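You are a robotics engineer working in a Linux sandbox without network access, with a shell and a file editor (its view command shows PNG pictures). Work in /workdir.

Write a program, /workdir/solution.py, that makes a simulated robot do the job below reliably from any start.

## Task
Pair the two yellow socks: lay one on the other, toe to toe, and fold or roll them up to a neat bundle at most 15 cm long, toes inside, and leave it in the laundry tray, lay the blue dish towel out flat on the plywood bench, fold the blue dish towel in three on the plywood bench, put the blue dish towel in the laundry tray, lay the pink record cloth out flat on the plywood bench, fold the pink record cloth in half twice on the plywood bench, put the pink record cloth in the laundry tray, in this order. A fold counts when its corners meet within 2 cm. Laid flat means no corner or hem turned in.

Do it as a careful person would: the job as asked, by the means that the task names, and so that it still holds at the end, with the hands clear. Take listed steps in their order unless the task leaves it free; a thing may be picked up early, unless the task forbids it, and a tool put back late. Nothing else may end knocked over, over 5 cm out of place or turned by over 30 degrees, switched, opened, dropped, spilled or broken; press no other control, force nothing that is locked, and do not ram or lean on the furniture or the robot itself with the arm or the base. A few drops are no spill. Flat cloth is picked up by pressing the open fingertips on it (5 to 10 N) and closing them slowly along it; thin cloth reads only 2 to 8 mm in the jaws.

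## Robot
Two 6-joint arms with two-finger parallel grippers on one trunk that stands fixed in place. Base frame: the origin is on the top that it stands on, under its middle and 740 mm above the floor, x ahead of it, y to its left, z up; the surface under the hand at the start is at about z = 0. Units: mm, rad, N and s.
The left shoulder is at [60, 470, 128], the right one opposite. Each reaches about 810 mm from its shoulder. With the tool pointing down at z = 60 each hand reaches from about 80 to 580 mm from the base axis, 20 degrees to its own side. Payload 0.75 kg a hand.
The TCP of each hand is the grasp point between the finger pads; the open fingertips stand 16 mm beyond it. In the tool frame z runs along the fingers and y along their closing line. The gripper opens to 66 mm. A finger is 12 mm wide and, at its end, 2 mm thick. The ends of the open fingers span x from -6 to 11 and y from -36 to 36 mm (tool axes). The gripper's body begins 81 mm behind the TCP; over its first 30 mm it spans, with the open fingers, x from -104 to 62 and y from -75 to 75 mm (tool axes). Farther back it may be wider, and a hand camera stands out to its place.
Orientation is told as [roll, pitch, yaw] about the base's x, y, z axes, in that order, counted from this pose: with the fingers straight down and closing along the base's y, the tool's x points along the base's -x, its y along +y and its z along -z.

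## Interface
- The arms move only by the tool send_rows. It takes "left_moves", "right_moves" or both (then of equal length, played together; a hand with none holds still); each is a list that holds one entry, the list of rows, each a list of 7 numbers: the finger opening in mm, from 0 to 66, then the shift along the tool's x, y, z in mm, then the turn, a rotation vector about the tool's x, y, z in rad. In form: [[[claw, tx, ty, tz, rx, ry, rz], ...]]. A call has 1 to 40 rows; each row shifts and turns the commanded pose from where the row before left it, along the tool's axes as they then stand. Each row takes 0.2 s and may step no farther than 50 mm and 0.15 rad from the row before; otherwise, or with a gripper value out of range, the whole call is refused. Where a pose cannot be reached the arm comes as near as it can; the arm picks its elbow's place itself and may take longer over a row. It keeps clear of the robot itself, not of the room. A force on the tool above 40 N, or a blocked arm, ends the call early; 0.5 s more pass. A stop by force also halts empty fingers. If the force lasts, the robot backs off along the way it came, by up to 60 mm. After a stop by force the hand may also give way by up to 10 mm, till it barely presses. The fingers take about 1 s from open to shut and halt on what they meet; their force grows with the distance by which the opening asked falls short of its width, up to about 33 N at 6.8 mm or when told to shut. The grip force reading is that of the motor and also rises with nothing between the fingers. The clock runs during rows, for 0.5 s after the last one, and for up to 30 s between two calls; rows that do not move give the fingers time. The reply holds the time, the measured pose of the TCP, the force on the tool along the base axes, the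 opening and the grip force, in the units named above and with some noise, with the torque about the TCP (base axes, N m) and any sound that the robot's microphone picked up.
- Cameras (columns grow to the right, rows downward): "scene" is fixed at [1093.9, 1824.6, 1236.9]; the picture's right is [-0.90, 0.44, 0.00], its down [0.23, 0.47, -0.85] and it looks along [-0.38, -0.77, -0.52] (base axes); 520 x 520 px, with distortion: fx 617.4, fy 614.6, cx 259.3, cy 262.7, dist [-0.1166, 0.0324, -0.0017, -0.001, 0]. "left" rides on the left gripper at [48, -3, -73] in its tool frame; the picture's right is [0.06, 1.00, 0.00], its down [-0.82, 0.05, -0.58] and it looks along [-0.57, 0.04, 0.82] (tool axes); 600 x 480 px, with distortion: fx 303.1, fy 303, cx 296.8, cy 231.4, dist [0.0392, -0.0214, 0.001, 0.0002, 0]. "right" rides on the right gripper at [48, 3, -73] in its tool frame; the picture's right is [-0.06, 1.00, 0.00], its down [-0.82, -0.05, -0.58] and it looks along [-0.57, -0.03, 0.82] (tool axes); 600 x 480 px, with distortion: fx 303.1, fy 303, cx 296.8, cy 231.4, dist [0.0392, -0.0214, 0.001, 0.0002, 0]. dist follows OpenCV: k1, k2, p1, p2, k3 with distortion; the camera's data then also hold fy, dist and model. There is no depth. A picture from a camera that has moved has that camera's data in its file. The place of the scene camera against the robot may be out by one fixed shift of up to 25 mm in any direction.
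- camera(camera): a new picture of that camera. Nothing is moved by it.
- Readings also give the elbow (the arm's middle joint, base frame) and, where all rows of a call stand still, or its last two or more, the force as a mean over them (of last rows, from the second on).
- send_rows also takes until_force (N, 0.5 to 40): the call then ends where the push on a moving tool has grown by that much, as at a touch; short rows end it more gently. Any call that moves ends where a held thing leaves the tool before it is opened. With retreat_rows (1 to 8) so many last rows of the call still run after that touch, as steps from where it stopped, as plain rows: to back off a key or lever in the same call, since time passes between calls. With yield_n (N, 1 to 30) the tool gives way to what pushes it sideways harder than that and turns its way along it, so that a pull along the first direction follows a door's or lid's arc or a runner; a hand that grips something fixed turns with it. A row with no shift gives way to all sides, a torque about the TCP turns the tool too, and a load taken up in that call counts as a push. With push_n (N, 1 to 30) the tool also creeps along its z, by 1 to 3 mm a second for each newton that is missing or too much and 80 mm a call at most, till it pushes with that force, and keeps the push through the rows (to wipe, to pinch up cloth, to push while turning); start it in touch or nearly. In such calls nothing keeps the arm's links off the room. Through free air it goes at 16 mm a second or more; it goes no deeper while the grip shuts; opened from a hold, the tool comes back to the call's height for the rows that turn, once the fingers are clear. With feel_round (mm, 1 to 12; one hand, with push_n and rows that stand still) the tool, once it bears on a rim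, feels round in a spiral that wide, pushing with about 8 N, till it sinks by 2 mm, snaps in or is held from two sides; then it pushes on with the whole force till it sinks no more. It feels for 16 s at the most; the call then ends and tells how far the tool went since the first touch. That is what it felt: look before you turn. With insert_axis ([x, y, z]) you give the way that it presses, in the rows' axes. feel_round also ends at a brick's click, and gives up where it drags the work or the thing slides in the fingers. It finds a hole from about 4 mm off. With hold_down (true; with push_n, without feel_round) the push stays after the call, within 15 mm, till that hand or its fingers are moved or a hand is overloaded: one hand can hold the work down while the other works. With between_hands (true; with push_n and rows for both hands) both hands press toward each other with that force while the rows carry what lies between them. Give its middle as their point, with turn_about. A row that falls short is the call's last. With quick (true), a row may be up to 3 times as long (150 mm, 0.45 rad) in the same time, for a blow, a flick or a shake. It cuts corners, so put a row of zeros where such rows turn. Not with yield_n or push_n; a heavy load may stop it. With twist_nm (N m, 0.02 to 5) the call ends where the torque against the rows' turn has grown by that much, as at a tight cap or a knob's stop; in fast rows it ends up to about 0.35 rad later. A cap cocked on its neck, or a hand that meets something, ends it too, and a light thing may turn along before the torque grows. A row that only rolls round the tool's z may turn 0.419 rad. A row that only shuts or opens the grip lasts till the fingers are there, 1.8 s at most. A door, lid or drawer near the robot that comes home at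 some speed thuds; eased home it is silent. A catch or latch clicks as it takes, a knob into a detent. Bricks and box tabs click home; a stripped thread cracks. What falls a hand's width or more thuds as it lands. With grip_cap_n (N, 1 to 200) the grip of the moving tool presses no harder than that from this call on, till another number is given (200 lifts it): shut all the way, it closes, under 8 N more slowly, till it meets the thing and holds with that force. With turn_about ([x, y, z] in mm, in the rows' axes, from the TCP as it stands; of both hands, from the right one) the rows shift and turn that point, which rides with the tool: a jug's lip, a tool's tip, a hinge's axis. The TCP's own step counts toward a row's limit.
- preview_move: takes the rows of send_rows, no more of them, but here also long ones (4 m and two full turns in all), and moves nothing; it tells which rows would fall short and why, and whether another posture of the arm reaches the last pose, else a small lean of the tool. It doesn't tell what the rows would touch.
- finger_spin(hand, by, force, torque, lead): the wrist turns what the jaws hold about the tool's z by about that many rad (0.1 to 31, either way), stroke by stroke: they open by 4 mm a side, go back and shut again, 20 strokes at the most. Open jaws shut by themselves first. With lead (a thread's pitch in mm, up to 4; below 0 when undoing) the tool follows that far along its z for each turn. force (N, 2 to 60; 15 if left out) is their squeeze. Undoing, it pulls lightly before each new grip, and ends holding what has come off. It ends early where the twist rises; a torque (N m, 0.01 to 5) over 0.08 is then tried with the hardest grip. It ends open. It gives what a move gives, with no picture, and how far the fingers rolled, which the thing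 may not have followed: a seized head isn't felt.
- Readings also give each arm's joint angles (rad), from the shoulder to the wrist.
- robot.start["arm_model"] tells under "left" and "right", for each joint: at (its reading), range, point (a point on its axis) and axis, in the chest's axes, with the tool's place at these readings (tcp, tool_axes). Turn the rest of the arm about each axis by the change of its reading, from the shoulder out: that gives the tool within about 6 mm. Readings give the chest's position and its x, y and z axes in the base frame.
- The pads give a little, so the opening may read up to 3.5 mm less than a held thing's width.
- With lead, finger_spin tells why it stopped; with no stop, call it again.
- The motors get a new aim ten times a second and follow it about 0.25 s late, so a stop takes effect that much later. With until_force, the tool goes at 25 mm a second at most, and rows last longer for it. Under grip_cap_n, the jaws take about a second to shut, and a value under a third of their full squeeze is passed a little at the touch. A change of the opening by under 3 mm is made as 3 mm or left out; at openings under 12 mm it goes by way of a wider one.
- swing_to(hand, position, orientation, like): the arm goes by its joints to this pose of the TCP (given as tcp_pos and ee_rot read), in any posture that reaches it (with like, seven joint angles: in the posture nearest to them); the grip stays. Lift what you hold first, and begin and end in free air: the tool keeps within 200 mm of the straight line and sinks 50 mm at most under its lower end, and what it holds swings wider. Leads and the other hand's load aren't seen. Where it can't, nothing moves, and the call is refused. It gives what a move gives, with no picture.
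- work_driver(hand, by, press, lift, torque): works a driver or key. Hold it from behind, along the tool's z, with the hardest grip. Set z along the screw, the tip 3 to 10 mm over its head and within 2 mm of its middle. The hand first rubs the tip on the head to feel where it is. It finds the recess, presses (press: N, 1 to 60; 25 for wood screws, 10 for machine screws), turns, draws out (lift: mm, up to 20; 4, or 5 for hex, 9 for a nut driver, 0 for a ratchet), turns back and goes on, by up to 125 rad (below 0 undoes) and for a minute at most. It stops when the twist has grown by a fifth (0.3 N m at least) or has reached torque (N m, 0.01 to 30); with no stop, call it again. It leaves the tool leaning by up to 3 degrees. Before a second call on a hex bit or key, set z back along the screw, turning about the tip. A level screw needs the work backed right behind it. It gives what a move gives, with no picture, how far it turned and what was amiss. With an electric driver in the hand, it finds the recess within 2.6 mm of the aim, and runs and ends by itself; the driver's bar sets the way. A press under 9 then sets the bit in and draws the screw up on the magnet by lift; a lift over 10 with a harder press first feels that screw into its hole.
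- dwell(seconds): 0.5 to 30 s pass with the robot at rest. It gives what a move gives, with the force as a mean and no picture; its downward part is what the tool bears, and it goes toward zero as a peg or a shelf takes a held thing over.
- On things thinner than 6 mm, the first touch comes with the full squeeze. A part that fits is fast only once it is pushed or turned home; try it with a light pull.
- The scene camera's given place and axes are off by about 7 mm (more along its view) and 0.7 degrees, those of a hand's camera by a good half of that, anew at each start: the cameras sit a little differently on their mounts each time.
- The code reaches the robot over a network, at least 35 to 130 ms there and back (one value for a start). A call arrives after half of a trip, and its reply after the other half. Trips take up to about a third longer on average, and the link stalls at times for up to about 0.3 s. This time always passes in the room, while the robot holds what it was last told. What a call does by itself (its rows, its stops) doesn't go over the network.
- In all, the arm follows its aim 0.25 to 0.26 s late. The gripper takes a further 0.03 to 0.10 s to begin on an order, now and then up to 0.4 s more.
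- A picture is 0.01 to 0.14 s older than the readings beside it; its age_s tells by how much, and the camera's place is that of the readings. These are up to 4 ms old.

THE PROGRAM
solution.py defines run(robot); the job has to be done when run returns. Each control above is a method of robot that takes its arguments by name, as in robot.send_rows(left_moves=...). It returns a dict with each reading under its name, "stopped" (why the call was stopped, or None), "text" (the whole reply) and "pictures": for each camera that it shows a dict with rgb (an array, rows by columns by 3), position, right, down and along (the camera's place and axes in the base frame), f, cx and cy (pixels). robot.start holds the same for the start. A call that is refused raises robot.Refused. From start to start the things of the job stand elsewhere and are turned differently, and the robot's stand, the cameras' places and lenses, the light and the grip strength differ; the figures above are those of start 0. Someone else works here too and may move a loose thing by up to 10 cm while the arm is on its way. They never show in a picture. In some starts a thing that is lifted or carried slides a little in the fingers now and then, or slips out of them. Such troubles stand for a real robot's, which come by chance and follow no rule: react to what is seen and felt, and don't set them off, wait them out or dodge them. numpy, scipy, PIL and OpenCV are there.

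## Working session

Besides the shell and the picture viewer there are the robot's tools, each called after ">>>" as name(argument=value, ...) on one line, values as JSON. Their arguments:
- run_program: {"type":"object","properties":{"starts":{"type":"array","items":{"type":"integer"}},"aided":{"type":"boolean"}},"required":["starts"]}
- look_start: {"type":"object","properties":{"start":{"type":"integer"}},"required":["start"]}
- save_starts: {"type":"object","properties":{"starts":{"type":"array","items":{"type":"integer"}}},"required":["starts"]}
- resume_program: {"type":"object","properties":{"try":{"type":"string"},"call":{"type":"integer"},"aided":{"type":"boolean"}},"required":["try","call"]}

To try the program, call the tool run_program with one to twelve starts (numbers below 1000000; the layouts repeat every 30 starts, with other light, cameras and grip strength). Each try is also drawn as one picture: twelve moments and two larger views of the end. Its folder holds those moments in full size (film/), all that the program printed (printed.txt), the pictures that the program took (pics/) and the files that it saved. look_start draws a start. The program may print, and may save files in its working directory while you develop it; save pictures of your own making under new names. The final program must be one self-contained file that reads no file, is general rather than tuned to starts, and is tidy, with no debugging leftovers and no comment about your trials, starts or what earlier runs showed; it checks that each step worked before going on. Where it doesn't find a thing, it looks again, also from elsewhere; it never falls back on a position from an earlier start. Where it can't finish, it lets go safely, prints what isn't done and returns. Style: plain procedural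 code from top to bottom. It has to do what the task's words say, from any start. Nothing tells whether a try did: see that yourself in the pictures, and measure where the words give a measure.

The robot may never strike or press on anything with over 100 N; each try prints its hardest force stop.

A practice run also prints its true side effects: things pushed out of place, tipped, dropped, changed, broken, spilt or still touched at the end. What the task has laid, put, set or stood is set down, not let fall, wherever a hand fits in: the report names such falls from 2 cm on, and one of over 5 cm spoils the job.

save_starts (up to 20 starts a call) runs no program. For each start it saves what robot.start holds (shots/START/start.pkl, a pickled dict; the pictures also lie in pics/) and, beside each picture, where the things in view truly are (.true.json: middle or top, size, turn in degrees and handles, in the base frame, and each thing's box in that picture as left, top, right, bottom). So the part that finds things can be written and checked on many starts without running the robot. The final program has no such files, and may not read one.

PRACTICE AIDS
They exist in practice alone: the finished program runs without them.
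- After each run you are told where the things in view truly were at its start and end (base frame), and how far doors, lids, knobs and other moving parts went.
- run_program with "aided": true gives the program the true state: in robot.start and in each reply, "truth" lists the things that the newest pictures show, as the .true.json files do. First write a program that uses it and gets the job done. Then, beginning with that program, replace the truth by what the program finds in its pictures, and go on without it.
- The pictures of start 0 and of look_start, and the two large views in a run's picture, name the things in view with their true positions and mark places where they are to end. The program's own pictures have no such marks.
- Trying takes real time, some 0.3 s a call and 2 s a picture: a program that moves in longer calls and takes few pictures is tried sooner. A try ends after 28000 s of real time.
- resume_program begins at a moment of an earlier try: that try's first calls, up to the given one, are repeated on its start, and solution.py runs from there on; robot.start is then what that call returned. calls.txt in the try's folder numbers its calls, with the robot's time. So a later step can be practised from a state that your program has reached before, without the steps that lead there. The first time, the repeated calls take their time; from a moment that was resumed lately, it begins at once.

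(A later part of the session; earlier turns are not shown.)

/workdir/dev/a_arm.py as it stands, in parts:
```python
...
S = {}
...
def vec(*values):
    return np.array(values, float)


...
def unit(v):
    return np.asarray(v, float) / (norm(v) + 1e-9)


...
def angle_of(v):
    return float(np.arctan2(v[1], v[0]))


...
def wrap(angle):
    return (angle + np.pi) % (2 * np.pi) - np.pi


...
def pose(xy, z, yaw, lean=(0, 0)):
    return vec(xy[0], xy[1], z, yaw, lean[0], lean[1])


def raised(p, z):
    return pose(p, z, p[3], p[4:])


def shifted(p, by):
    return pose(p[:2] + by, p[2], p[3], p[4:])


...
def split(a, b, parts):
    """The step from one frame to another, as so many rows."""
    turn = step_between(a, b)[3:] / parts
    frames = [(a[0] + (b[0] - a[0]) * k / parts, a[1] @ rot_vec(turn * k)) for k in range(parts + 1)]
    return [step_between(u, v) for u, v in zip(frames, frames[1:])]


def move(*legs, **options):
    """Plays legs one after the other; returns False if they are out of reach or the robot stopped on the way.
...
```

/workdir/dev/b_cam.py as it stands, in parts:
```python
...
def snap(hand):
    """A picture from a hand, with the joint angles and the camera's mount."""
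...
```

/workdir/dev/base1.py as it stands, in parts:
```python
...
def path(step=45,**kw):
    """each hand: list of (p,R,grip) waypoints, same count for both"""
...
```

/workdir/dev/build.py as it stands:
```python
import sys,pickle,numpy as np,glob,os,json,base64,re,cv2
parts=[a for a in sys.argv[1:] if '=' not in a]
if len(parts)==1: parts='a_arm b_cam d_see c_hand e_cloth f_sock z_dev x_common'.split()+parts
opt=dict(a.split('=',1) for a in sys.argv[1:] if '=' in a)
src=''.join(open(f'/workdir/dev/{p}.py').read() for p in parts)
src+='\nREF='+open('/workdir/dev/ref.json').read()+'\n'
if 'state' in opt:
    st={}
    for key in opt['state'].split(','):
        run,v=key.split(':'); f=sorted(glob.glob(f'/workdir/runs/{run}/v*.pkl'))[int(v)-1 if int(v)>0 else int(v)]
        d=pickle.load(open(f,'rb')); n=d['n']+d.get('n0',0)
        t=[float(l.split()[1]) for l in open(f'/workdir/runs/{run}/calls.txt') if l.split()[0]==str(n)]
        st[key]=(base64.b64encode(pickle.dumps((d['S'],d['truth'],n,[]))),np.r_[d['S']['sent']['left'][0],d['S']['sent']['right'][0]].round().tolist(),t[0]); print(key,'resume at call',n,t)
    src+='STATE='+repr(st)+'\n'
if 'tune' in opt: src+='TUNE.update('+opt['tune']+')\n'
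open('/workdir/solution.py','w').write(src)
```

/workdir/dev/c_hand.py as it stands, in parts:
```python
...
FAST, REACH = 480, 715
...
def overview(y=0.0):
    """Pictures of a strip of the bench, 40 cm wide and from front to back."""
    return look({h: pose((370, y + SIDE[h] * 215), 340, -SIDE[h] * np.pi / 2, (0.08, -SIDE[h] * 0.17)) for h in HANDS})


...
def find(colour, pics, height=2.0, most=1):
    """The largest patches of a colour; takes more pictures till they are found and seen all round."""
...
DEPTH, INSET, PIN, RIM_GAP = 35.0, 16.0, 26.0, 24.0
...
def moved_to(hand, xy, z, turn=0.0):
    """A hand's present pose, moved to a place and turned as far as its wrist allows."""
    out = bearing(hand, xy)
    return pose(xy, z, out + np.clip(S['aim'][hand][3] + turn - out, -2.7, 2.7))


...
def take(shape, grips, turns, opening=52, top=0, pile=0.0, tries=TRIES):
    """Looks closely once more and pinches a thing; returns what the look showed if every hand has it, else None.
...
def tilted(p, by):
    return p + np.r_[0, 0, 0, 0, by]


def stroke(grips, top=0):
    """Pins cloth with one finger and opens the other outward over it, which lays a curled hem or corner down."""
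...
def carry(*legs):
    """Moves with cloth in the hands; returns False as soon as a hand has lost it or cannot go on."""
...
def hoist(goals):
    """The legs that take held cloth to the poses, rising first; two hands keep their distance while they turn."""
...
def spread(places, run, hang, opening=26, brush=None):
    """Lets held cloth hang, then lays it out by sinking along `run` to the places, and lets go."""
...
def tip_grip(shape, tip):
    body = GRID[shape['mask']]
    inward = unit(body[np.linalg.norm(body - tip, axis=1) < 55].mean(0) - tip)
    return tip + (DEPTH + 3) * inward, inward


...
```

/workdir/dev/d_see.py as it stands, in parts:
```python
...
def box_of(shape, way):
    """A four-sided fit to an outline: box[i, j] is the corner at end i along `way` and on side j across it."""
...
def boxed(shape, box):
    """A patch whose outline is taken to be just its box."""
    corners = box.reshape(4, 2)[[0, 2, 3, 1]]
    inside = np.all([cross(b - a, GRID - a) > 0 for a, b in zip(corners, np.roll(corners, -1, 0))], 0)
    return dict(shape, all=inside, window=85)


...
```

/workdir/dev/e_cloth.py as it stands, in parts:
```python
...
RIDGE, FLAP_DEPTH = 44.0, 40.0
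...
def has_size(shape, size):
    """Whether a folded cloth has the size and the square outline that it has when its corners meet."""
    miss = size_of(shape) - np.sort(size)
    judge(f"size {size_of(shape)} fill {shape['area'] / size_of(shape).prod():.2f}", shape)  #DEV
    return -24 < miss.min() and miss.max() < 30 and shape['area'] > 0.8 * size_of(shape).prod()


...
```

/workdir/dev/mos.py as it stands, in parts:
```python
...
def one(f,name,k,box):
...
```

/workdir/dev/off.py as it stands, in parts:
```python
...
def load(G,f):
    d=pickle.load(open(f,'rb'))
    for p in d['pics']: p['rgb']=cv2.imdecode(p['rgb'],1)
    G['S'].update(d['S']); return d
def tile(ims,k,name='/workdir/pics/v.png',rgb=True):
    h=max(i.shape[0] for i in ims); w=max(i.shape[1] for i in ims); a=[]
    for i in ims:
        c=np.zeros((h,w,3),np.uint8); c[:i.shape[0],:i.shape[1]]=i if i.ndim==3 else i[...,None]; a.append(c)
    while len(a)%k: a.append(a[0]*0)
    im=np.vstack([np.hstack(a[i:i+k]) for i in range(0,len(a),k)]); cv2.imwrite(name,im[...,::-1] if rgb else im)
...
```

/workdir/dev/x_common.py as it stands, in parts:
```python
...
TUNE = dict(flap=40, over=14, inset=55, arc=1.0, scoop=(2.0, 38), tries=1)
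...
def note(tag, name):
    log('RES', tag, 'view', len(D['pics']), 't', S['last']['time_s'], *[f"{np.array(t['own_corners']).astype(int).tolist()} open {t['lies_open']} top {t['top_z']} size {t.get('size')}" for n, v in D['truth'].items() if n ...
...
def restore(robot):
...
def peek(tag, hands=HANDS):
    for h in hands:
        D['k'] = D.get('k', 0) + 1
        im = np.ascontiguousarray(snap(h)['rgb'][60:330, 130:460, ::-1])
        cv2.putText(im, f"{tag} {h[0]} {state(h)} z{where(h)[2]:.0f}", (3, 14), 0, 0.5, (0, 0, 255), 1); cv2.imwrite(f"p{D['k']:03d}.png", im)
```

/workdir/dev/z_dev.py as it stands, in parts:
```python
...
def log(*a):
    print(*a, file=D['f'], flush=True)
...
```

```bash
cd /workdir/runs; for r in 024 025 026; do for d in ${r}_*; do grep -hE "RES (restored|try|ridge|hang|laid|size|centre|lift)" $d/log.txt | cut -c1-200 | head -8; done | head -14; echo; done
```

```text
RES laid view 34 t 252.8 [[585, 131, 1], [594, -135, 1], [454, -138, 7], [450, 124, 15]] open 0.35 top 18.0 size None
RES size [142. 278.] fill 0.99 sides [[144.0, 137.0], [281.0, 273.0]] off [[7, 4], [7, 9], [13, 15], [10, -2]] view 38 t 265.1 [[578, 130, 1], [585, -138, 1], [447, -140, 8], [444, 124, 15]] open 0.34
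RES size [216.81 292.81] fill 0.77 sides [[229.0, 247.0], [262.0, 326.0]] off [[23, 6], [28, 94], [-10, -42], [16, -78]] view 45 t 299.7 [[520, 407, 5], [379, 204, 1], [265, 284, 46], [345, 504, 5]] o
RES hang view 57 t 290.5 [[197, -132, 40], [231, -125, 32], [235, 128, 43], [199, 128, 46]] open 0.15 top 168.0 size None
RES laid view 57 t 296.6 [[306, -135, 3], [309, -132, 1], [309, 127, 1], [305, 126, 5]] open 0.51 top 16.0 size None
RES size [134. 264.] fill 0.97 sides [[132.0, 126.0], [261.0, 265.0]] off [[7, -4], [9, -1], [7, -6], [2, -7]] view 59 t 305.2 [[305, -133, 3], [307, -130, 1], [305, 126, 1], [300, 125, 3]] open 0.5 t
RES hang view 60 t 315.3 [[299, -109, 53], [302, -100, 50], [301, -97, 45], [317, -85, 42]] open 0.11 top 174.0 size None
RES size [132.86 133.15] fill 0.97 sides [[127.0, 132.0], [128.0, 132.0]] off [[2, -2], [6, -3], [3, -3], [24, 0]] view 62 t 323.2 [[286, 3, 5], [290, 2, 3], [287, 2, 1], [308, 5, 1]] open 0.26 top 30
RES size [137.95 138.4 ] fill 0.95 sides [[137.0, 131.0], [126.0, 140.0]] off [[5, -7], [6, -7], [3, -10], [14, -11]] view 68 t 350.0 [[528, 290, 10], [529, 290, 8], [526, 287, 7], [537, 286, 5]] open
RES hang view 19 t 155.2 [[246, 125, 42], [258, -126, 43], [225, -133, 45], [229, 124, 45]] open 0.16 top 166.0 size None
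RES laid view 19 t 161.4 [[308, 129, 1], [310, -131, 1], [309, -134, 1], [308, 127, 3]] open 0.51 top 8.0 size None
RES size [132.11 262.4 ] fill 0.99 sides [[128.0, 131.0], [261.0, 257.0]] off [[7, -6], [6, -1], [5, -3], [7, -7]] view 21 t 171.2 [[302, 126, 1], [307, -130, 1], [306, -132, 1], [302, 125, 3]] open 0
RES hang view 22 t 181.7 [[445, -53, 1], [333, -121, 1], [325, -78, 35], [350, -69, 33]] open 0.18 top 161.0 size None
RES size [151.83 179.06] fill 0.82 sides [[186.0, 166.0], [172.0, 126.0]] off [[-2, -51], [-31, 8], [32, -10], [68, -7]] view 24 t 189.7 [[453, -11, 1], [413, -77, 1], [313, -6, 3], [349, -3, 1]] open
```

```bash
cd /workdir/dev; python3 fl.py 026 pink 2>&1 | cut -c1-170 | grep -v '^   fold' | head -60; grep -n "def fold" -A32 old5/e_cloth.py | sed -n 1,75p
```

```text
== start61
== start62
== start65
== start66
== start67
   hang  v57 [[197,-132,40],[231,-125,32],[235,128,43],[199,128,46]] top 168 
   laid  v57 [[306,-135,3],[309,-132,1],[309,127,1],[305,126,5]] top 16 
   size [134. 264.] fill 0.97  v59 [[305,-133,3],[307,-130,1],[305,126,1],[300,125,3]] top 16 
   hang  v60 [[299,-109,53],[302,-100,50],[301,-97,45],[317,-85,42]] top 174 spread 30
   size [132.86 133.15] fill 0.97  v62 [[286,3,5],[290,2,3],[287,2,1],[308,5,1]] top 30 spread 22
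   scooped 10.9/2.7/27.1 v65 [[277,-12,6],[281,-14,4],[278,-14,1],[301,-12,1]] top 39 spread 24
   size [137.95 138.4 ] fill 0.95  v68 [[528,290,10],[529,290,8],[526,287,7],[537,286,5]] top 29 spread 11
== start71
   hang  v19 [[246,125,42],[258,-126,43],[225,-133,45],[229,124,45]] top 166 
   laid  v19 [[308,129,1],[310,-131,1],[309,-134,1],[308,127,3]] top 8 
   size [132.11 262.4 ] fill 0.99  v21 [[302,126,1],[307,-130,1],[306,-132,1],[302,125,3]] top 7 
   hang  v22 [[445,-53,1],[333,-121,1],[325,-78,35],[350,-69,33]] top 161 
   size [151.83 1796] fill 0.82  v24 [[453,-11,1],[413,-77,1],[313,-6,3],[349,-3,1]] top 39 
== start72
   hang  v73 [[241,162,69],[201,115,53],[187,-129,96],[236,-77,8]] top 173 
   laid  v73 [[328,165,1],[304,108,14],[359,-142,1],[273,-77,1]] top 36 
   size [1727 292.61] fill 0.74  v75 [[321,162,1],[298,105,15],[352,-143,5],[273,-78,1]] top 36 
   size [1727 292.61] fill 0.74  v75 [[321,162,1],[298,105,15],[352,-143,5],[273,-78,1]] top 36 
== start74
== start77
== start80
   hang  v17 [[246,154,66],[237,-104,24],[232,-140,53],[231,120,50]] top 172 
   laid  v17 [[337,154,1],[301,-105,11],[325,-147,6],[295,115,1]] top 23 
   size [140. 299.26] fill 0.87  v19 [[332,153,2],[298,-102,12],[329,-149,6],[291,110,1]] top 16 
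   size [140. 299.26] fill 0.87  v19 [[332,153,2],[298,-102,12],[329,-149,6],[291,110,1]] top 16 
== start83
   hang  v32 [[247,133,41],[220,125,46],[224,-132,54],[232,-127,40]] top 167 
   laid  v32 [[309,138,1],[307,128,15],[304,-130,1],[300,-125,2]] top 15 
   size [133.73 260.34] fill 0.97  v34 [[304,136,1],[303,126,16],[301,-128,1],[297,-124,2]] top 16 
   hang  v35 [[362,-91,20],[365,-69,38],[348,-82,48],[377,-105,19]] top 184 spread 38
   size [129.63 159.75] fill 0.83  v37 [[357,-23,8],[345,16,1],[324,-8,1],[364,-33,10]] top 33 spread 53
   scooped 7.7/1.5/32.3 v40 [[361,-31,8],[348,10,1],[323,-9,1],[366,-39,10]] top 45 spread 52
   size [139.99 162.63] fill 0.90  v43 [[506,297,21],[493,310,5],[482,314,5],[512,296,38]] top 38 spread 35
== start84
   hang  v32 [[207,134,47],[206,124,43],[236,-129,40],[218,-108,54]] top 170 
   laid  v32 [[305,130,6],[306,128,5],[301,-136,1],[315,-114,3]] top 12 
   size [133.92 2788] fill 0.99  v34 [[302,129,6],[303,127,4],[295,-131,1],[310,-110,3]] top 12 
   hang  v35 [[302,-96,37],[405,-31,7],[327,-131,1],[324,-113,58]] top 169 
   size [152.7 220.51] fill 0.75  v37 [[293,-11,1],[417,19,1],[370,-95,1],[307,5,2]] top 47 
186:def fold_in_three(shape, way):
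187-    """Takes a cloth a third along `way` and lays that crease on the far hem, the first third trailing on top."""
188-    box = box_of(shape, way)
189-    ends = grips_across(box, 1.0, 4 - TUNE['ridge'] / 2)
190-    there = sight(boxed(shape, box), stances(ends, dict.fromkeys(ends, 0.0)), ends)
191-    if there and take_crease(shape, way, 1 / 3):
192-        places = {h: pose(at + there[h], 10, S['aim'][h][3], S['aim'][h][4:]) for h, (at, inward) in ends.items()}
193-        if flip({h: leaning_back(h, p, ends[h][1]) for h, p in places.items()}):
194-            snap('left'); note('laid', shape['colour'])  #DEV
195-            stroke({h: (p[:2] - PIN * ends[h][1], -ends[h][1]) for h, p in places.items()})
196-    return find(shape['colour'], overview(shape['centre'][1]), 6.0)[0]
197-
198-
199:def fold_in_half(shape, way, goal):
200-    """Lifts a cloth by its middle line till both halves hang, and lays them down along `way`, the crease at the goal."""
201-    grips = take_crease(shape, way, 0.5)
202-    if grips:
203-        gap, turn = hand_gap() * (len(grips) == 2), wrap(angle_of(way) - angle_of(grips['left'][1]))
204-        places = {h: leaning_back(h, pose(goal + vec(0, SIDE[h] * gap / 2), 8, S['aim'][h][3] + turn, S['aim'][h][4:]), way) for h in grips}
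205-        carry(*hoist({h: raised(shifted(p, -200 * way), 160) for h, p in places.items()})); peek('hang', grips); note('hang', shape['colour'])  #DEV
206-        if spread(places, 200 * way, 115, 30) and gap:
207-            snap('left'); note('laid', shape['colour'])  #DEV
208-            stroke({h: (p[:2] - PIN * way, -way) for h, p in places.items()})
209-    return find(shape['colour'], overview(shape['centre'][1]), 6.0)[0]
210-
211-
212-def has_size(shape, size):
213-    """Whether a folded cloth has the size and the square outline that it has when its corners meet."""
214-    miss = size_of(shape) - np.sort(size)
215-    judge(f"size {size_of(shape)} fill {shape['area'] / size_of(shape).prod():.2f}", shape)  #DEV
216-    return -24 < miss.min() and miss.max() < 28 and shape['area'] > 0.8 * size_of(shape).prod()
217-
218-
219:def fold_away(cloth, pics):
220-    """Lays a cloth out flat, folds it and puts it in the tray; begins anew where a step comes out badly."""
221-    shape = find(cloth['colour'], pics, 8.0)[0]
222-    for attempt in range(TUNE['tries']):
223-        shape, held = flatten(cloth, shape)
224-        if cloth is TOWEL:
225-            shape, size = fold_in_three(shape, vec(-held, 0)), (137, 280)
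226-        else:
227-            shape, size = fold_in_half(shape, vec(1, 0), vec(420, 0)), (130, 262)
228-            if has_size(shape, size):
229-                shape, size = fold_in_half(shape, vec(0, 1), vec(shape['centre'][0], min(110, tray_edge() - 130))), (132, 132)
230-        if has_size(shape, size):
231-            shape = put_in_tray(shape, vec(0, -1), *cloth['place'], 2.0 * cloth['layers'])
232-            if has_size(shape, size) and lies_in_tray(shape):
233-                return
234-    raise GiveUp('the %s does not stay folded' % cloth['name'])
235-
236-
237-def park(cloth, pics):
238-    """Moves a heap to the far right, out of the way of the other things."""
239-    for attempt in range(4):
240-        shape = find(cloth['colour'], pics, 12.0)[0]
241-        if shape['line'][:, 1].max() < -285:
242-            break
243-        grip = min(middle_grips(shape), key=lambda g: effort('right', g) + abs(g[1][0]))
244-        if take(shape, {'right': grip}, {'right': 0.0}, 60, top=50):
245-            place = moved_to('right', PARKING, 30)
246-            set_down(hoist({'right': raised(place, 230)}) + [{'right': raised(place, 50)}], {'right': place}, 60)
247-        pics = look_at(PARKING) + look_at(shape['centre'])
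```

```bash
cd /workdir/runs; for s in 126 144 110; do grep -E "RES size" 028_start$s/log.txt | head -1 | grep -oE "view [0-9]+ t [0-9.]+"; done; for s in 143 147; do echo == $s; grep -E "^RES" 028_start$s/log.txt | grep -vE "pinch|hold|flat\?" | cut -c1-150 | sed -n '1,60p' | grep -nE "tray|gaveup|scooped|trail|lost|high" ; done
```

```text
view 16 t 150.9
view 20 t 191.4
view 25 t 198.3
== 143
1:RES tray (array([452., 440.]), np.float64(8.0)) 0.82 [449.0, 439.0, 18.0] 98.0
4:RES trail right (array([ 411.38, -206.24]), array([-0.74, -0.68])) [ 442.77 -197.03]
7:RES trail right (array([265.16,  -4.93]), array([ 0.72, -0.69])) [ 442.77 -197.03]
22:RES tray (array([450., 438.]), np.float64(7.0)) 0.83 [449.0, 439.0, 18.0] 98.0
23:RES scooped view 25 t 203.0 [[232, 189, 41], [231, 175, 34], [219, 198, 6], [219, 190, 5]] open 0.25 top 47.0 size None
25:RES tray (array([446., 440.]), np.float64(8.0)) 0.73 [446.0, 441.0, 18.0] 98.0
27:RES gaveup p the pink record cloth does not stay folded
29:RES trail right (array([ 541.67, -398.26]), array([0.84, 0.54])) [ 514. -292.]
48:RES tray None 0.45 [487.0, 587.0, 18.0] 90.0
== 147
1:RES tray (array([448., 448.]), np.float64(4.0)) 0.77 [448.0, 449.0, 18.0] 95.0
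4:RES trail right (array([ 397.96, -358.66]), array([-0.83,  0.56])) [ 442.77 -197.03]
27:RES tray (array([450., 448.]), np.float64(5.0)) 0.83 [448.0, 449.0, 18.0] 95.0
28:RES scooped view 32 t 263.6 [[272, 206, 44], [230, 196, 1], [240, 217, 2], [240, 187, 37]] open 0.25 top 50.0 size None
30:RES tray (array([448., 450.]), np.float64(5.0)) 0.72 [446.0, 451.0, 18.0] 95.0
32:RES gaveup p the pink record cloth does not stay folded
34:RES trail right (array([ 548.65, -406.57]), array([-0.06,  1.  ])) [ 514. -292.]
```

```bash
cd /workdir/dev; cat > /tmp/t.py <<'E'
import pickle,glob,sys
for s in (143,147):
    prev=None
    for f in sorted(glob.glob(f'/workdir/runs/028_start{s}/v*.pkl')):
        d=pickle.load(open(f,'rb')); t=[v[0] for n,v in d['truth'].items() if 'laundry' in n][0]
        c=(t['centre'][0],t['centre'][1])
        if c!=prev: print(s,f[-13:],d['n'],c)
        prev=c
E
python3 /tmp/t.py; grep -A16 "RES gaveup p" /workdir/runs/028_start147/log.txt | cut -c1-170
```

```text
143 01_survey.pkl 21 (449.0, 439.0)
143 v026_look.pkl 155 (446.0, 441.0)
143 v030_look.pkl 175 (487.0, 587.0)
147 01_survey.pkl 21 (448.0, 449.0)
147 v033_look.pkl 200 (446.0, 451.0)
147 v037_look.pkl 216 (589.0, 496.0)
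RES gaveup p the pink record cloth does not stay folded
[203] rows=3 t=278.4 real=1051  | l [395. 392. 420.] [-1.56  0.2  -0.03] lag[2. 4. 0.] Fz=-4.6 op=50.3/0.0 | r [ 269. -439.  318.] [ 0.29 -0.    0.01] lag[-1.  1. -2.] Fz
[204] rows=5 t=280.1 real=1053  | l [372. 217. 346.] [-1.57  0.08 -0.18] lag[2. 2. 6.] Fz=3.5 op=65.9/0.0 | r [ 366. -216.  337.] [1.56 0.08 0.17] lag[-4. -1. -3.] Fz=-4.
[205] cam left
[206] cam right
[207] rows=5 t=281.9 real=1058  | l [510. 324. 116.] [-0.3  -0.01 -0.01] lag[ 2. -2.  6.] Fz=0.8 op=65.9/0.1
[208] rows=1 t=283.2 real=1060  | l [512. 323. 108.] [-0.3   0.   -0.02] lag[ 3. -3.  8.] Fz=3.3 op=59.9/0.1
[209] rows=1 t=284.1 real=1061  | l [512. 324.  66.] [-0.3  -0.   -0.01] lag[ 4. -2.  7.] Fz=1.9 op=59.9/0.1
[210] rows=4 t=285.5 real=1075  | l [504. 322.   8.] [-0.31  0.01 -0.02] lag[ 3. -7.  7.] Fz=4.5 op=60.1/0.4
[211] rows=2 t=286.5 real=1083  | l [506. 322.   7.] [-0.3   0.01 -0.02] lag[ 4. -7. 11.] Fz=10.6 op=60.1/0.1
[212] rows=12 t=291.2 real=1140  | l [505. 326.  26.] [-0.3  -0.04 -0.  ] lag[ -2.  -0. -10.] Fz=-5.0 op=5.6/20.9
RES pinch 60 7 0 {'left': 'err=[-2. -4.] z=7 F=10.6 -> 5.6/20.9 lean=[ 0. -0.] roll=0.000'}
[213] rows=10 t=293.9 real=1181  heard: thud | l [536. 437.  54.] [ 0.   -0.   -0.01] lag[ 1. -1.  4.] Fz=1.5 op=2.3/20.7
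[214] rows=3 t=295.7 real=1190  | l [532. 435.  96.] [ 0.01 -0.03 -0.02] lag[ -2.  -1. -14.] Fz=-3.6 op=60.2/0.0
[215] rows=5 t=297.3 real=1192  | r [ 499. -332.  318.] [0.3  0.14 0.05] lag[-1. -1.  1.] Fz=-4.7 op=65.8/0.0
[216] cam right
RES flatten 0 share 0.19 view 38 t 297.3 [[551, -448, 1], [502, -323, 8], [533, -172, 1], [632, -308, 29]] open 0.19 top 82.0 size None
```

```bash
cd /workdir/dev; mkdir -p old7; cp a_arm.py b_cam.py c_hand.py d_see.py e_cloth.py f_sock.py g_run.py old7/
cat > x11.py <<'E'
def side_view(tag):
    if move({'right': pose((300, -330), 170, np.pi / 2 - 0.5, (0.2, 0.35)), 'speed': FAST}, {'rows': 1}):
        cv2.imwrite(f'q_{tag}.png', snap('right')['rgb'][::-1, ::-1, ::-1])
    note(tag, 'pink')
def hang_and_lay(goal, way, turn, lean, z, tag):
    p = moved_to('left', goal, z, turn)
    p = tilted(p, lean)
    place = tilted(p, -TUNE['back'] * way)
    run = TUNE['run'] * way
    if TUNE.get('view'):
        carry(*hoist({'left': raised(shifted(place, -run), 175 + 35 + z)})); side_view(tag)
    ok = spread({'left': place}, run, 175, TUNE['open'])
    snap('left'); note('laid', 'pink')
    if TUNE['stroke']: stroke({'left': (goal - PIN * way, -way)}, 6)
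    return ok
def main(robot):
    key, pics = restore(robot); log('RES', TUNE)
    shape = find('pink', overview(60), 6.0)[0]
    box = box_of(shape, vec(0, 1)); along = unit((box[1] - box[0]).sum(0)); side = unit((box[:, 1] - box[:, 0]).sum(0))
    grips = {'left': (box[:, 0].mean(0) + TUNE['inset'] * side + RIDGE / 2 * along, along)}
    here = take(boxed(shape, box), grips, {'left': 0.0}, RIDGE, 0, 0.0, [(0, 0, 11)])
    peek('ridge', ['left']); note(f'fold x here {here}', 'pink')
    way = vec(0, 1)
    hang_and_lay(vec(330, 170), way, 0.0, -TUNE['lean'] * side, 8, 'hang')
    shape = find('pink', overview(60), 7.0)[0]; has_size(shape, (1, 1))
    if TUNE['more']:
        tip = shape['line'][(shape['line'] @ way).argmax()]
        grip = tip_grip(shape, tip); grip = (tip + TUNE['depth'] * grip[1], grip[1])
        way = unit(S['tray']['side'] * -1 + S['tray']['out'] * -1) if TUNE['more'] > 1 else way
        turn = wrap(angle_of(-way) - angle_of(grip[1]))
        if take(shape, {'left': grip}, {'left': turn}, TUNE['depth'] + 20, 15, TUNE['pile'], [(0, 0, 7)]):
            peek('scooped', ['left']); note('scooped', 'pink')
            hang_and_lay(vec(330, 170), way, turn, vec(0, 0), 10, 'hang2')
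            shape = find('pink', overview(60), 7.0)[0]; has_size(shape, (1, 1))
E
python3 build.py x11 state=028_start126:16 tune="inset=12,lean=0.6,back=0.3,run=230,open=30,stroke=0,more=1,depth=38,pile=6.0,view=1"; cat dry.py | head -60
```

```text
028_start126:16 resume at call 115 [150.9]
"""dry run against a kinematic stand-in with a still, painted bench, to catch crashes"""
import sys,pickle,json,os,numpy as np,runpy,cv2
from scipy.spatial.transform import Rotation as Rot
s=sys.argv[1]; st=pickle.load(open(f'/workdir/shots/{s}/start.pkl','rb'))
st['truth']=json.load(open(f'/workdir/shots/{s}/pics/000_scene.true.json'))['things']
os.makedirs('/tmp/dry',exist_ok=True); os.chdir('/tmp/dry')
g=runpy.run_path('/workdir/solution.py'); G=g['run'].__globals__
R0=np.diag([-1.,1,-1])
bench=np.zeros((900,1400,3),np.uint8); bench[:]=(190,160,115)
def paint(pts,c): cv2.fillPoly(bench,[np.int32([(y+700,x) for x,y in pts])],c)
paint([(280,280),(630,280),(630,600),(280,600)],(225,225,225))
for a in sys.argv[2:]:
    if a=='blue': paint([(160,-130),(560,-130),(560,145),(160,145)],(60,100,160)); paint([(250,-200),(330,-200),(330,-380),(250,-380)],(175,95,115))
    if a=='pink': paint([(190,-65),(440,-65),(440,185),(190,185)],(175,95,115))
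    if a=='half': paint([(212,-95),(342,-95),(342,165),(212,165)],(175,95,115))
    if a=='heap': paint([(520,-180),(620,-240),(600,-400),(550,-447),(500,-330)],(60,100,160)); paint([(250,-200),(330,-170),(350,-380),(250,-380)],(175,95,115))
    if a=='sock':
        paint([(250,-200),(330,-200),(330,-380),(250,-380)],(175,95,115))
        cv2.polylines(bench,[np.int32([(y+700,x) for x,y in [(420,-165),(330,-51),(400,120)]])],False,(200,160,50),75)
        cv2.polylines(bench,[np.int32([(y+700,x) for x,y in [(170,-30),(180,230)]])],False,(200,160,50),65)
def frames(r,h): return np.array(r[h+'_tcp_pos'],float),Rot.from_euler('xyz',r[h+'_ee_rot']).as_matrix()@R0
class Robot:
    Refused=RuntimeError
    def __init__(s): s.start=st; s.r=dict(st,text='')
    def send_rows(s,**k):
        r=dict(s.r)
        for h in ('left','right'):
            for row in k.get(h+'_moves',[[]])[0]:
                m=3 if k.get('quick') else 1
                assert np.linalg.norm(row[1:4])<=50*m and np.linalg.norm(row[4:])<=0.15*m and 0<=row[0]<=66,row
                p,R=frames(r,h); p=p+R@row[1:4]; R=R@Rot.from_rotvec(row[4:]).as_matrix()
                r[h+'_tcp_pos']=p; r[h+'_ee_rot']=Rot.from_matrix(R@R0).as_euler('xyz'); q=G['inverse'](h,p,R); q[[0,3,5]]*=-G['SIDE'][h]
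                r[h+'_joint angles']=np.insert(q,2,0); r[h+'_opening']=max(row[0],2); r[h+'_contact_force']=[0,0,10]; r[h+'_gripper_force']=20*(row[0]==0)
        r['time_s']=round(r['time_s']+0.55+0.2*len(k.get('left_moves',k.get('right_moves'))[0]),1); s.r=r; return r
    def camera(s,camera):
        if camera=='scene': return st
        c=dict(st['pictures'][camera]); p0,R_0=frames(st,camera); p,R=frames(s.r,camera); M=R@R_0.T
        c['position']=p+M@(np.array(c['position'])-p0)
        for k in ('right','down','along'): c[k]=M@c[k]
        u,v=np.meshgrid(np.arange(600.),np.arange(480.)); d=((u-c['cx'])/c['f'])[...,None]*c['right']+((v-c['cy'])/c['f'])[...,None]*c['down']+c['along']
        P=c['position']+d*(c['position'][2]/np.maximum(-d[...,2:],1e-3)); c['dist']=[0]*5
        c['rgb']=cv2.remap(bench,np.float32(P[...,1]+700),np.float32(P[...,0]),1)
        return dict(pictures={camera:c},truth=st['truth'])
def cal(p):
    f=np.full((480,600),255,np.uint8)
    for o in G['FINGER_OUTLINES']: cv2.fillPoly(f,[np.array(o)],0)
    G['S']['free']=dict(left=f,right=f)
G['calibrate']=cal; G['keep']=lambda*a:0
def lw(p): G['S']['wood']={h:np.log(np.array([192,117])/162) for h in ('left','right')}
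G['learn_bench']=lambda p:(lw(p),G['S'].update(bench=np.ones((410,650),bool)))
g['run'](Robot())
```

```bash
cd /workdir/dev; sed -i "s/key, pics = restore(robot); log('RES', TUNE)/key, pics = restore(robot) if 'STATE' in globals() else setup(robot); log('RES', TUNE)/" x11.py
T="inset=12,lean=0.6,back=0.3,run=230,open=30,stroke=0,more=1,depth=38,pile=6.0,view=1"
python3 build.py x11 tune="$T"; python3 dry.py 0 half; cut -c1-150 /tmp/dry/log.txt | grep -v " cam " | tail -42 | grep -v "^RES size"; python3 build.py x11 state=028_start126:16 tune="$T"
```

```text
[29] rows=1 t=14.7 real=2   | l [330.  33.  60.] [ 0.  0. -0.] lag[ 0. -0.  0.] Fz=10 op=44.0/0
[30] rows=1 t=15.4 real=2   | l [330.  33.  18.] [ 0.  0. -0.] lag[ 0. -0.  0.] Fz=10 op=44.0/0
[31] rows=3 t=16.6 real=2   | l [328.  36.  -6.] [ 0.  0. -0.] lag[ 0. -0.  0.] Fz=10 op=44.0/0
[32] rows=2 t=17.6 real=2   | l [328.  36. -10.] [ 0.  0. -0.] lag[ 0. -0.  0.] Fz=10 op=44.0/0
[33] rows=2 t=18.6 real=2   | l [328.  36. -14.] [ 0.  0. -0.] lag[ 0. -0.  0.] Fz=10 op=44.0/0
[34] rows=2 t=19.6 real=2   | l [328.  36. -18.] [ 0.  0. -0.] lag[ 0. -0.  0.] Fz=10 op=44.0/0
[35] rows=2 t=20.6 real=2   | l [328.  36. -22.] [ 0.  0. -0.] lag[ 0. -0.  0.] Fz=10 op=44.0/0
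[36] rows=2 t=21.6 real=2   | l [328.  36. -26.] [ 0.  0. -0.] lag[ 0. -0.  0.] Fz=10 op=44.0/0
[37] rows=13 t=24.8 real=2   | l [330.  70.  20.] [ 0.  0. -0.] lag[ 0. -0.  0.] Fz=10 op=2/20
RES pinch 44.0 11 0.0 {'left': 'err=[-2.  3.] z=-26 F=10 -> 2/20 lean=[0. 0.] roll=0.000'}
RES fold x here {'left': array([ 0., -2.])} view 0 t 24.8 [[416, -369, 1], [390, -295, 1], [405, -178, 1], [388, -298, 36]] open 0.28 top 55.0 size No
[39] rows=6 t=26.6 real=2   | l [330. -60. 218.] [ 0.    0.6  -0.29] lag[ 0. -0.  0.] Fz=10 op=2/20
[40] rows=4 t=28.0 real=2   | r [ 300. -330.  170.] [1.07 0.2  0.35] lag[-0.  0. -0.] Fz=10 op=66.0/0
RES hang view 0 t 28.0 [[416, -369, 1], [390, -295, 1], [405, -178, 1], [388, -298, 36]] open 0.28 top 55.0 size None
[42] rows=14 t=31.4 real=2   | l [330. 160.  26.] [ 0.    0.6  -0.29] lag[ 0. -0. -0.] Fz=10 op=2/20
[43] rows=2 t=32.4 real=2   | l [330. 170.  -2.] [ 0.    0.6  -0.29] lag[ 0. -0. -0.] Fz=10 op=2/20
RES down {'left': array([  0.,  -0., -10.])}
[44] rows=3 t=33.5 real=2   | l [330. 186.  58.] [ 0.    0.6  -0.29] lag[ 0. -0. -0.] Fz=10 op=30.0/0
RES laid view 0 t 33.5 [[416, -369, 1], [390, -295, 1], [405, -178, 1], [388, -298, 36]] open 0.28 top 55.0 size None
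[46] rows=7 t=35.4 real=2   | l [370. 275. 340.] [-1.57  0.08 -0.17] lag[-0.  0. -0.] Fz=10 op=66.0/0 | r [ 370. -155.  340.] [1.57 0.08 0.17] lag[-0.
[49] rows=5 t=36.9 real=2   | l [199. 119. 320.] [-1.19  0.   -0.  ] lag[ 0. -0. -0.] Fz=10 op=66.0/0 | r [ 270. -440.  260.] [0.3 0.  0. ] lag[ 0.  0
[51] rows=3 t=38.0 real=3   | l [307. 136. 165.] [-0.64  0.   -0.  ] lag[ 0. -0.  0.] Fz=10 op=66.0/0
    drift left [ 0. -2.] 0.99
[53] rows=1 t=38.8 real=3   | l [324. 157.  75.] [-0.64 -0.06 -0.08] lag[ 0. -0.  0.] Fz=10 op=58.0/0
[54] rows=1 t=39.5 real=3   | l [324. 157.  21.] [-0.64 -0.06 -0.08] lag[ 0. -0.  0.] Fz=10 op=58.0/0
[55] rows=3 t=40.6 real=3   | l [323. 159. -13.] [-0.64 -0.06 -0.08] lag[ 0. -0.  0.] Fz=10 op=58.0/0
[56] rows=17 t=44.5 real=3   | l [301. 125.  26.] [-0.64 -0.34 -0.46] lag[ 0. -0.  0.] Fz=10 op=2/20
RES pinch 58 7 6.0 {'left': 'err=[-2.  2.] z=-13 F=10 -> 2/20 lean=[0. 0.] roll=0.000'}
RES scooped view 0 t 44.5 [[416, -369, 1], [390, -295, 1], [405, -178, 1], [388, -298, 36]] open 0.28 top 55.0 size None
[58] rows=7 t=46.4 real=3   | l [330. -60. 220.] [ 0.    0.04 -0.38] lag[ 0. -0.  0.] Fz=10 op=2/20
[59] rows=4 t=47.7 real=3   | r [ 300. -330.  170.] [1.07 0.2  0.35] lag[ 0.  0. -0.] Fz=10 op=66.0/0
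RES hang2 view 0 t 47.7 [[416, -369, 1], [390, -295, 1], [405, -178, 1], [388, -298, 36]] open 0.28 top 55.0 size None
[61] rows=14 t=51.0 real=3   | l [330. 160.  28.] [ 0.   0.  -0.3] lag[ 0. -0.  0.] Fz=10 op=2/20
[62] rows=2 t=51.9 real=3   | l [330. 170.  -0.] [ 0.   0.  -0.3] lag[ 0. -0. -0.] Fz=10 op=2/20
RES down {'left': array([  0.,  -0., -10.])}
[63] rows=3 t=53.0 real=3   | l [330. 187.  60.] [ 0.   0.  -0.3] lag[ 0. -0. -0.] Fz=10 op=30.0/0
RES laid view 0 t 53.0 [[416, -369, 1], [390, -295, 1], [405, -178, 1], [388, -298, 36]] open 0.28 top 55.0 size None
[65] rows=6 t=54.8 real=3   | l [370. 275. 340.] [-1.57  0.08 -0.17] lag[-0. -0.  0.] Fz=10 op=66.0/0 | r [ 370. -155.  340.] [1.57 0.08 0.17] lag[-0.
[68] rows=5 t=56.3 real=3   | l [199. 119. 320.] [-1.19  0.   -0.  ] lag[-0. -0. -0.] Fz=10 op=66.0/0 | r [ 270. -440.  260.] [0.3 0.  0. ] lag[ 0.  0
RES end wall 18:52:02
028_start126:16 resume at call 115 [150.9]
```

>>> resume_program(try="028_start126", call=115, aided=true)

```text
start 126: the program ran to its end; ended at 195 s after 43 calls; force stops 1, the hardest at 40 N; side effects: none; picture: runs/029_start126/film.png
truly, at the start (base frame, mm): wash tray top [464.0, 410.0, 4.0], turned 85.0 degrees; yellow sock middle [526.0, 46.0, 3.0], its own corners (two of the hem, then the upper outer ends) [[635.0, 196.0, 6.0], [452.0, 85.0, 2.0], [464.0, -139.0, 3.0], [539.0, -130.0, 6.0]], the middle of its top edge [548.0, 67.0, 2.0], 100% lying open; yellow sock middle [158.0, 211.0, 14.0], its own corners (two of the hem, then the upper outer ends) [[106.0, 230.0, 7.0], [214.0, 196.0, 1.0], [221.0, 246.0, 2.0], [221.0, 182.0, 13.0]], the middle of its top edge [129.0, 195.0, 22.0], 38% lying open; blue dish towel middle [578.0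, -303.0, 24.0], its own corners [[550.0, -447.0, 1.0], [510.0, -336.0, 1.0], [518.0, -180.0, 1.0], [544.0, -315.0, 45.0]], 21% lying open; plywood bench top [310.0, 50.0, 0.0], turned 90.0 degrees; pink record cloth middle [339.0, -301.0, 15.0], its own corners [[437.0, -355.0, 1.0], [380.0, -302.0, 1.0], [311.0, -188.0, 1.0], [304.0, -273.0, 19.0]], 33% lying open; laundry tray middle [464.0, 410.0, 18.0], turned 85.0 degrees
truly, at the end (base frame, mm): wash tray top [464.0, 410.0, 4.0], turned 85.0 degrees; yellow sock middle [567.0, 470.0, 17.0], its own corners (two of the hem, then the upper outer ends) [[577.0, 498.0, 5.0], [523.0, 433.0, 5.0], [580.0, 470.0, 6.0], [611.0, 460.0, 6.0]], the middle of its top edge [586.0, 451.0, 50.0], 37% lying open; yellow sock middle [553.0, 494.0, 35.0], its own corners (two of the hem, then the upper outer ends) [[501.0, 481.0, 12.0], [587.0, 516.0, 17.0], [538.0, 520.0, 14.0], [591.0, 533.0, 22.0]], the middle of its top edge [556.0, 467.0, 35.0], 30% lying open; blue dish towel middle [578.0, -303.0, 24.0], its own corners [[550.0, -447.0, 1.0], [510.0, -336.0, 1.0], [518.0, -180.0, 1.0], [544.0, -315.0, 45.0]], 21% lying open; plywood bench top [310.0, 50.0, 0.0], turned 90.0 degrees; pink record cloth middle [341.0, 114.0, 14.0], its own corners [[421.0, 44.0, 17.0], [346.0, 60.0, 1.0], [292.0, 52.0, 21.0], [345.0, 48.0, 4.0]], 25% lying open; laundry tray middle [464.0, 410.0, 18.0], turned 85.0 degrees
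truly, parts that move: teal mailer left inner wall turns from 90 (shut) to 0 (open) degrees: 0 at the start, 0 to 0 on the way, 0 at the end
```

```bash
cd /workdir/runs/029_start126; grep RES log.txt | cut -c1-210; grep -iE "stop|force" log.txt | cut -c1-200; cd /workdir/dev; cat > qv.py <<'E'
"""qv.py RUN_startS [views]: side views, peeks and mosaics in one picture"""
import sys,glob; sys.path.insert(0,'/workdir/dev')
import mos; from off import *
d='/workdir/runs/'+sys.argv[1]; ims=[cv2.resize(cv2.imread(f)[...,::-1],(450,360)) for f in sorted(glob.glob(d+'/q_*.png'))+sorted(glob.glob(d+'/p0*.png'))]
box=[float(v) for v in sys.argv[2].split(',')] if len(sys.argv)>2 else [190,-80,470,270]
ims+=[cv2.resize(mos.one(f,'pink',2.5,box),(450,360)) for f in sorted(glob.glob(d+'/v*find.pkl'))[1:]]
tile(ims,min(4,len(ims)))
E
python3 qv.py 029_start126
```

```text
RES restored 028_start126:16 wall 19:03:55
RES {'flap': 40, 'over': 14, 'inset': 12, 'arc': 1.0, 'scoop': (2.0, 38), 'tries': 1, 'lean': 0.6, 'back': 0.3, 'run': 230, 'open': 30, 'stroke': 0, 'more': 1, 'depth': 38, 'pile': 6.0, 'view': 1}
RES pinch 44.0 11 0.0 {'left': 'err=[1. 0.] z=2 F=13.3 -> 1.8/22.6 lean=[0. 0.] roll=0.000'}
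RES fold x here {'left': array([0., 2.])} view 4 t 162.2 [[234, 204, 2], [239, 201, 11], [268, -51, 10], [266, -51, 1]] open 0.46 top 34.0 size None
RES hang view 4 t 165.3 [[383, -63, 42], [337, -54, 51], [280, -110, 64], [341, -85, 57]] open 0.17 top 218.0 size None
RES down {'left': array([ 0., -2.,  6.])}
RES laid view 4 t 171.0 [[386, 10, 1], [352, 56, 1], [266, 40, 1], [333, 25, 4]] open 0.29 top 42.0 size None
RES size [147.62 176.36] fill 0.74 sides [[188.0, 111.0], [127.0, 138.0]] off [[-22, 9], [-56, 55], [35, -25], [-75, 24]] view 7 t 175.0 [[386, 10, 1], [352, 56, 1], [266, 40, 1], [333, 25, 4]] open 0.29 top 42
RES pinch 58 7 6.0 {'left': 'err=[-1.  2.] z=3 F=15.7 -> 2.4/22.6 lean=[0. 0.] roll=0.000'}
RES scooped view 8 t 183.8 [[371, -8, 1], [350, 61, 1], [308, 13, 1], [348, 18, 3]] open 0.27 top 54.0 size None
RES hang2 view 8 t 187.4 [[408, -48, 66], [344, -45, 75], [297, -109, 121], [374, -88, 96]] open 0.17 top 238.0 size None
RES down {'left': array([ 0., -1.,  4.])}
RES laid view 8 t 193.1 [[421, 44, 17], [346, 60, 1], [292, 52, 21], [345, 48, 4]] open 0.25 top 54.0 size None
RES size [134.63 175.83] fill 0.73 sides [[155.0, 145.0], [138.0, 135.0]] off [[-14, 10], [64, 2], [10, -6], [63, -10]] view 10 t 195.1 [[421, 44, 17], [346, 60, 1], [292, 52, 21], [345, 48, 4]] open 0.25 top 5
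RES end wall 19:07:30
[31] rows=17 t=181.5 real=761 stopped in row 3 (left hand): the force on the tool passed its limit at 40 N (the readings are from after the stop); the commanded pose is now the measured one stops so f
[32] rows=7 t=183.8 real=779  stops so far: 1, the hardest at 40 N | l [327. 127.  31.] [-0.01 -0.01 -0.57] lag[-0. -1. -4.] Fz=-2.1 op=2.4/22.6
[34] rows=7 t=186.0 real=796  stops so far: 1, the hardest at 40 N | l [327. -60. 220.] [-0.01  0.04 -0.38] lag[-3.  0.  0.] Fz=-4.5 op=2.4/22.9
[35] rows=4 t=187.4 real=802  stops so far: 1, the hardest at 40 N | r [ 300. -330.  172.] [1.07 0.2  0.37] lag[-0. -1.  2.] Fz=2.9 op=66.0/0.1
[37] rows=14 t=190.9 real=821  stops so far: 1, the hardest at 40 N | l [330. 159.  26.] [-0.   -0.01 -0.3 ] lag[ 0. -1. -2.] Fz=-1.8 op=2.4/22.8
[38] rows=1 t=191.6 real=826  stops so far: 1, the hardest at 40 N | l [330. 169.  14.] [-0.   -0.   -0.31] lag[ 1. -1.  1.] Fz=1.2 op=2.4/23.0
[39] rows=3 t=193.1 real=833  stops so far: 1, the hardest at 40 N | l [327. 188.  65.] [-0.   -0.01 -0.29] lag[-3.  1. -8.] Fz=-3.3 op=30.4/0.0
[41] rows=6 t=195.1 real=838  stops so far: 1, the hardest at 40 N | l [369. 278. 338.] [-1.56  0.08 -0.18] lag[-1.  3. -2.] Fz=-4.3 op=66.0/0.0 | r [ 372. -158.  341.] [1.57 0.07 0.18] lag[ 2. -3.  1
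```

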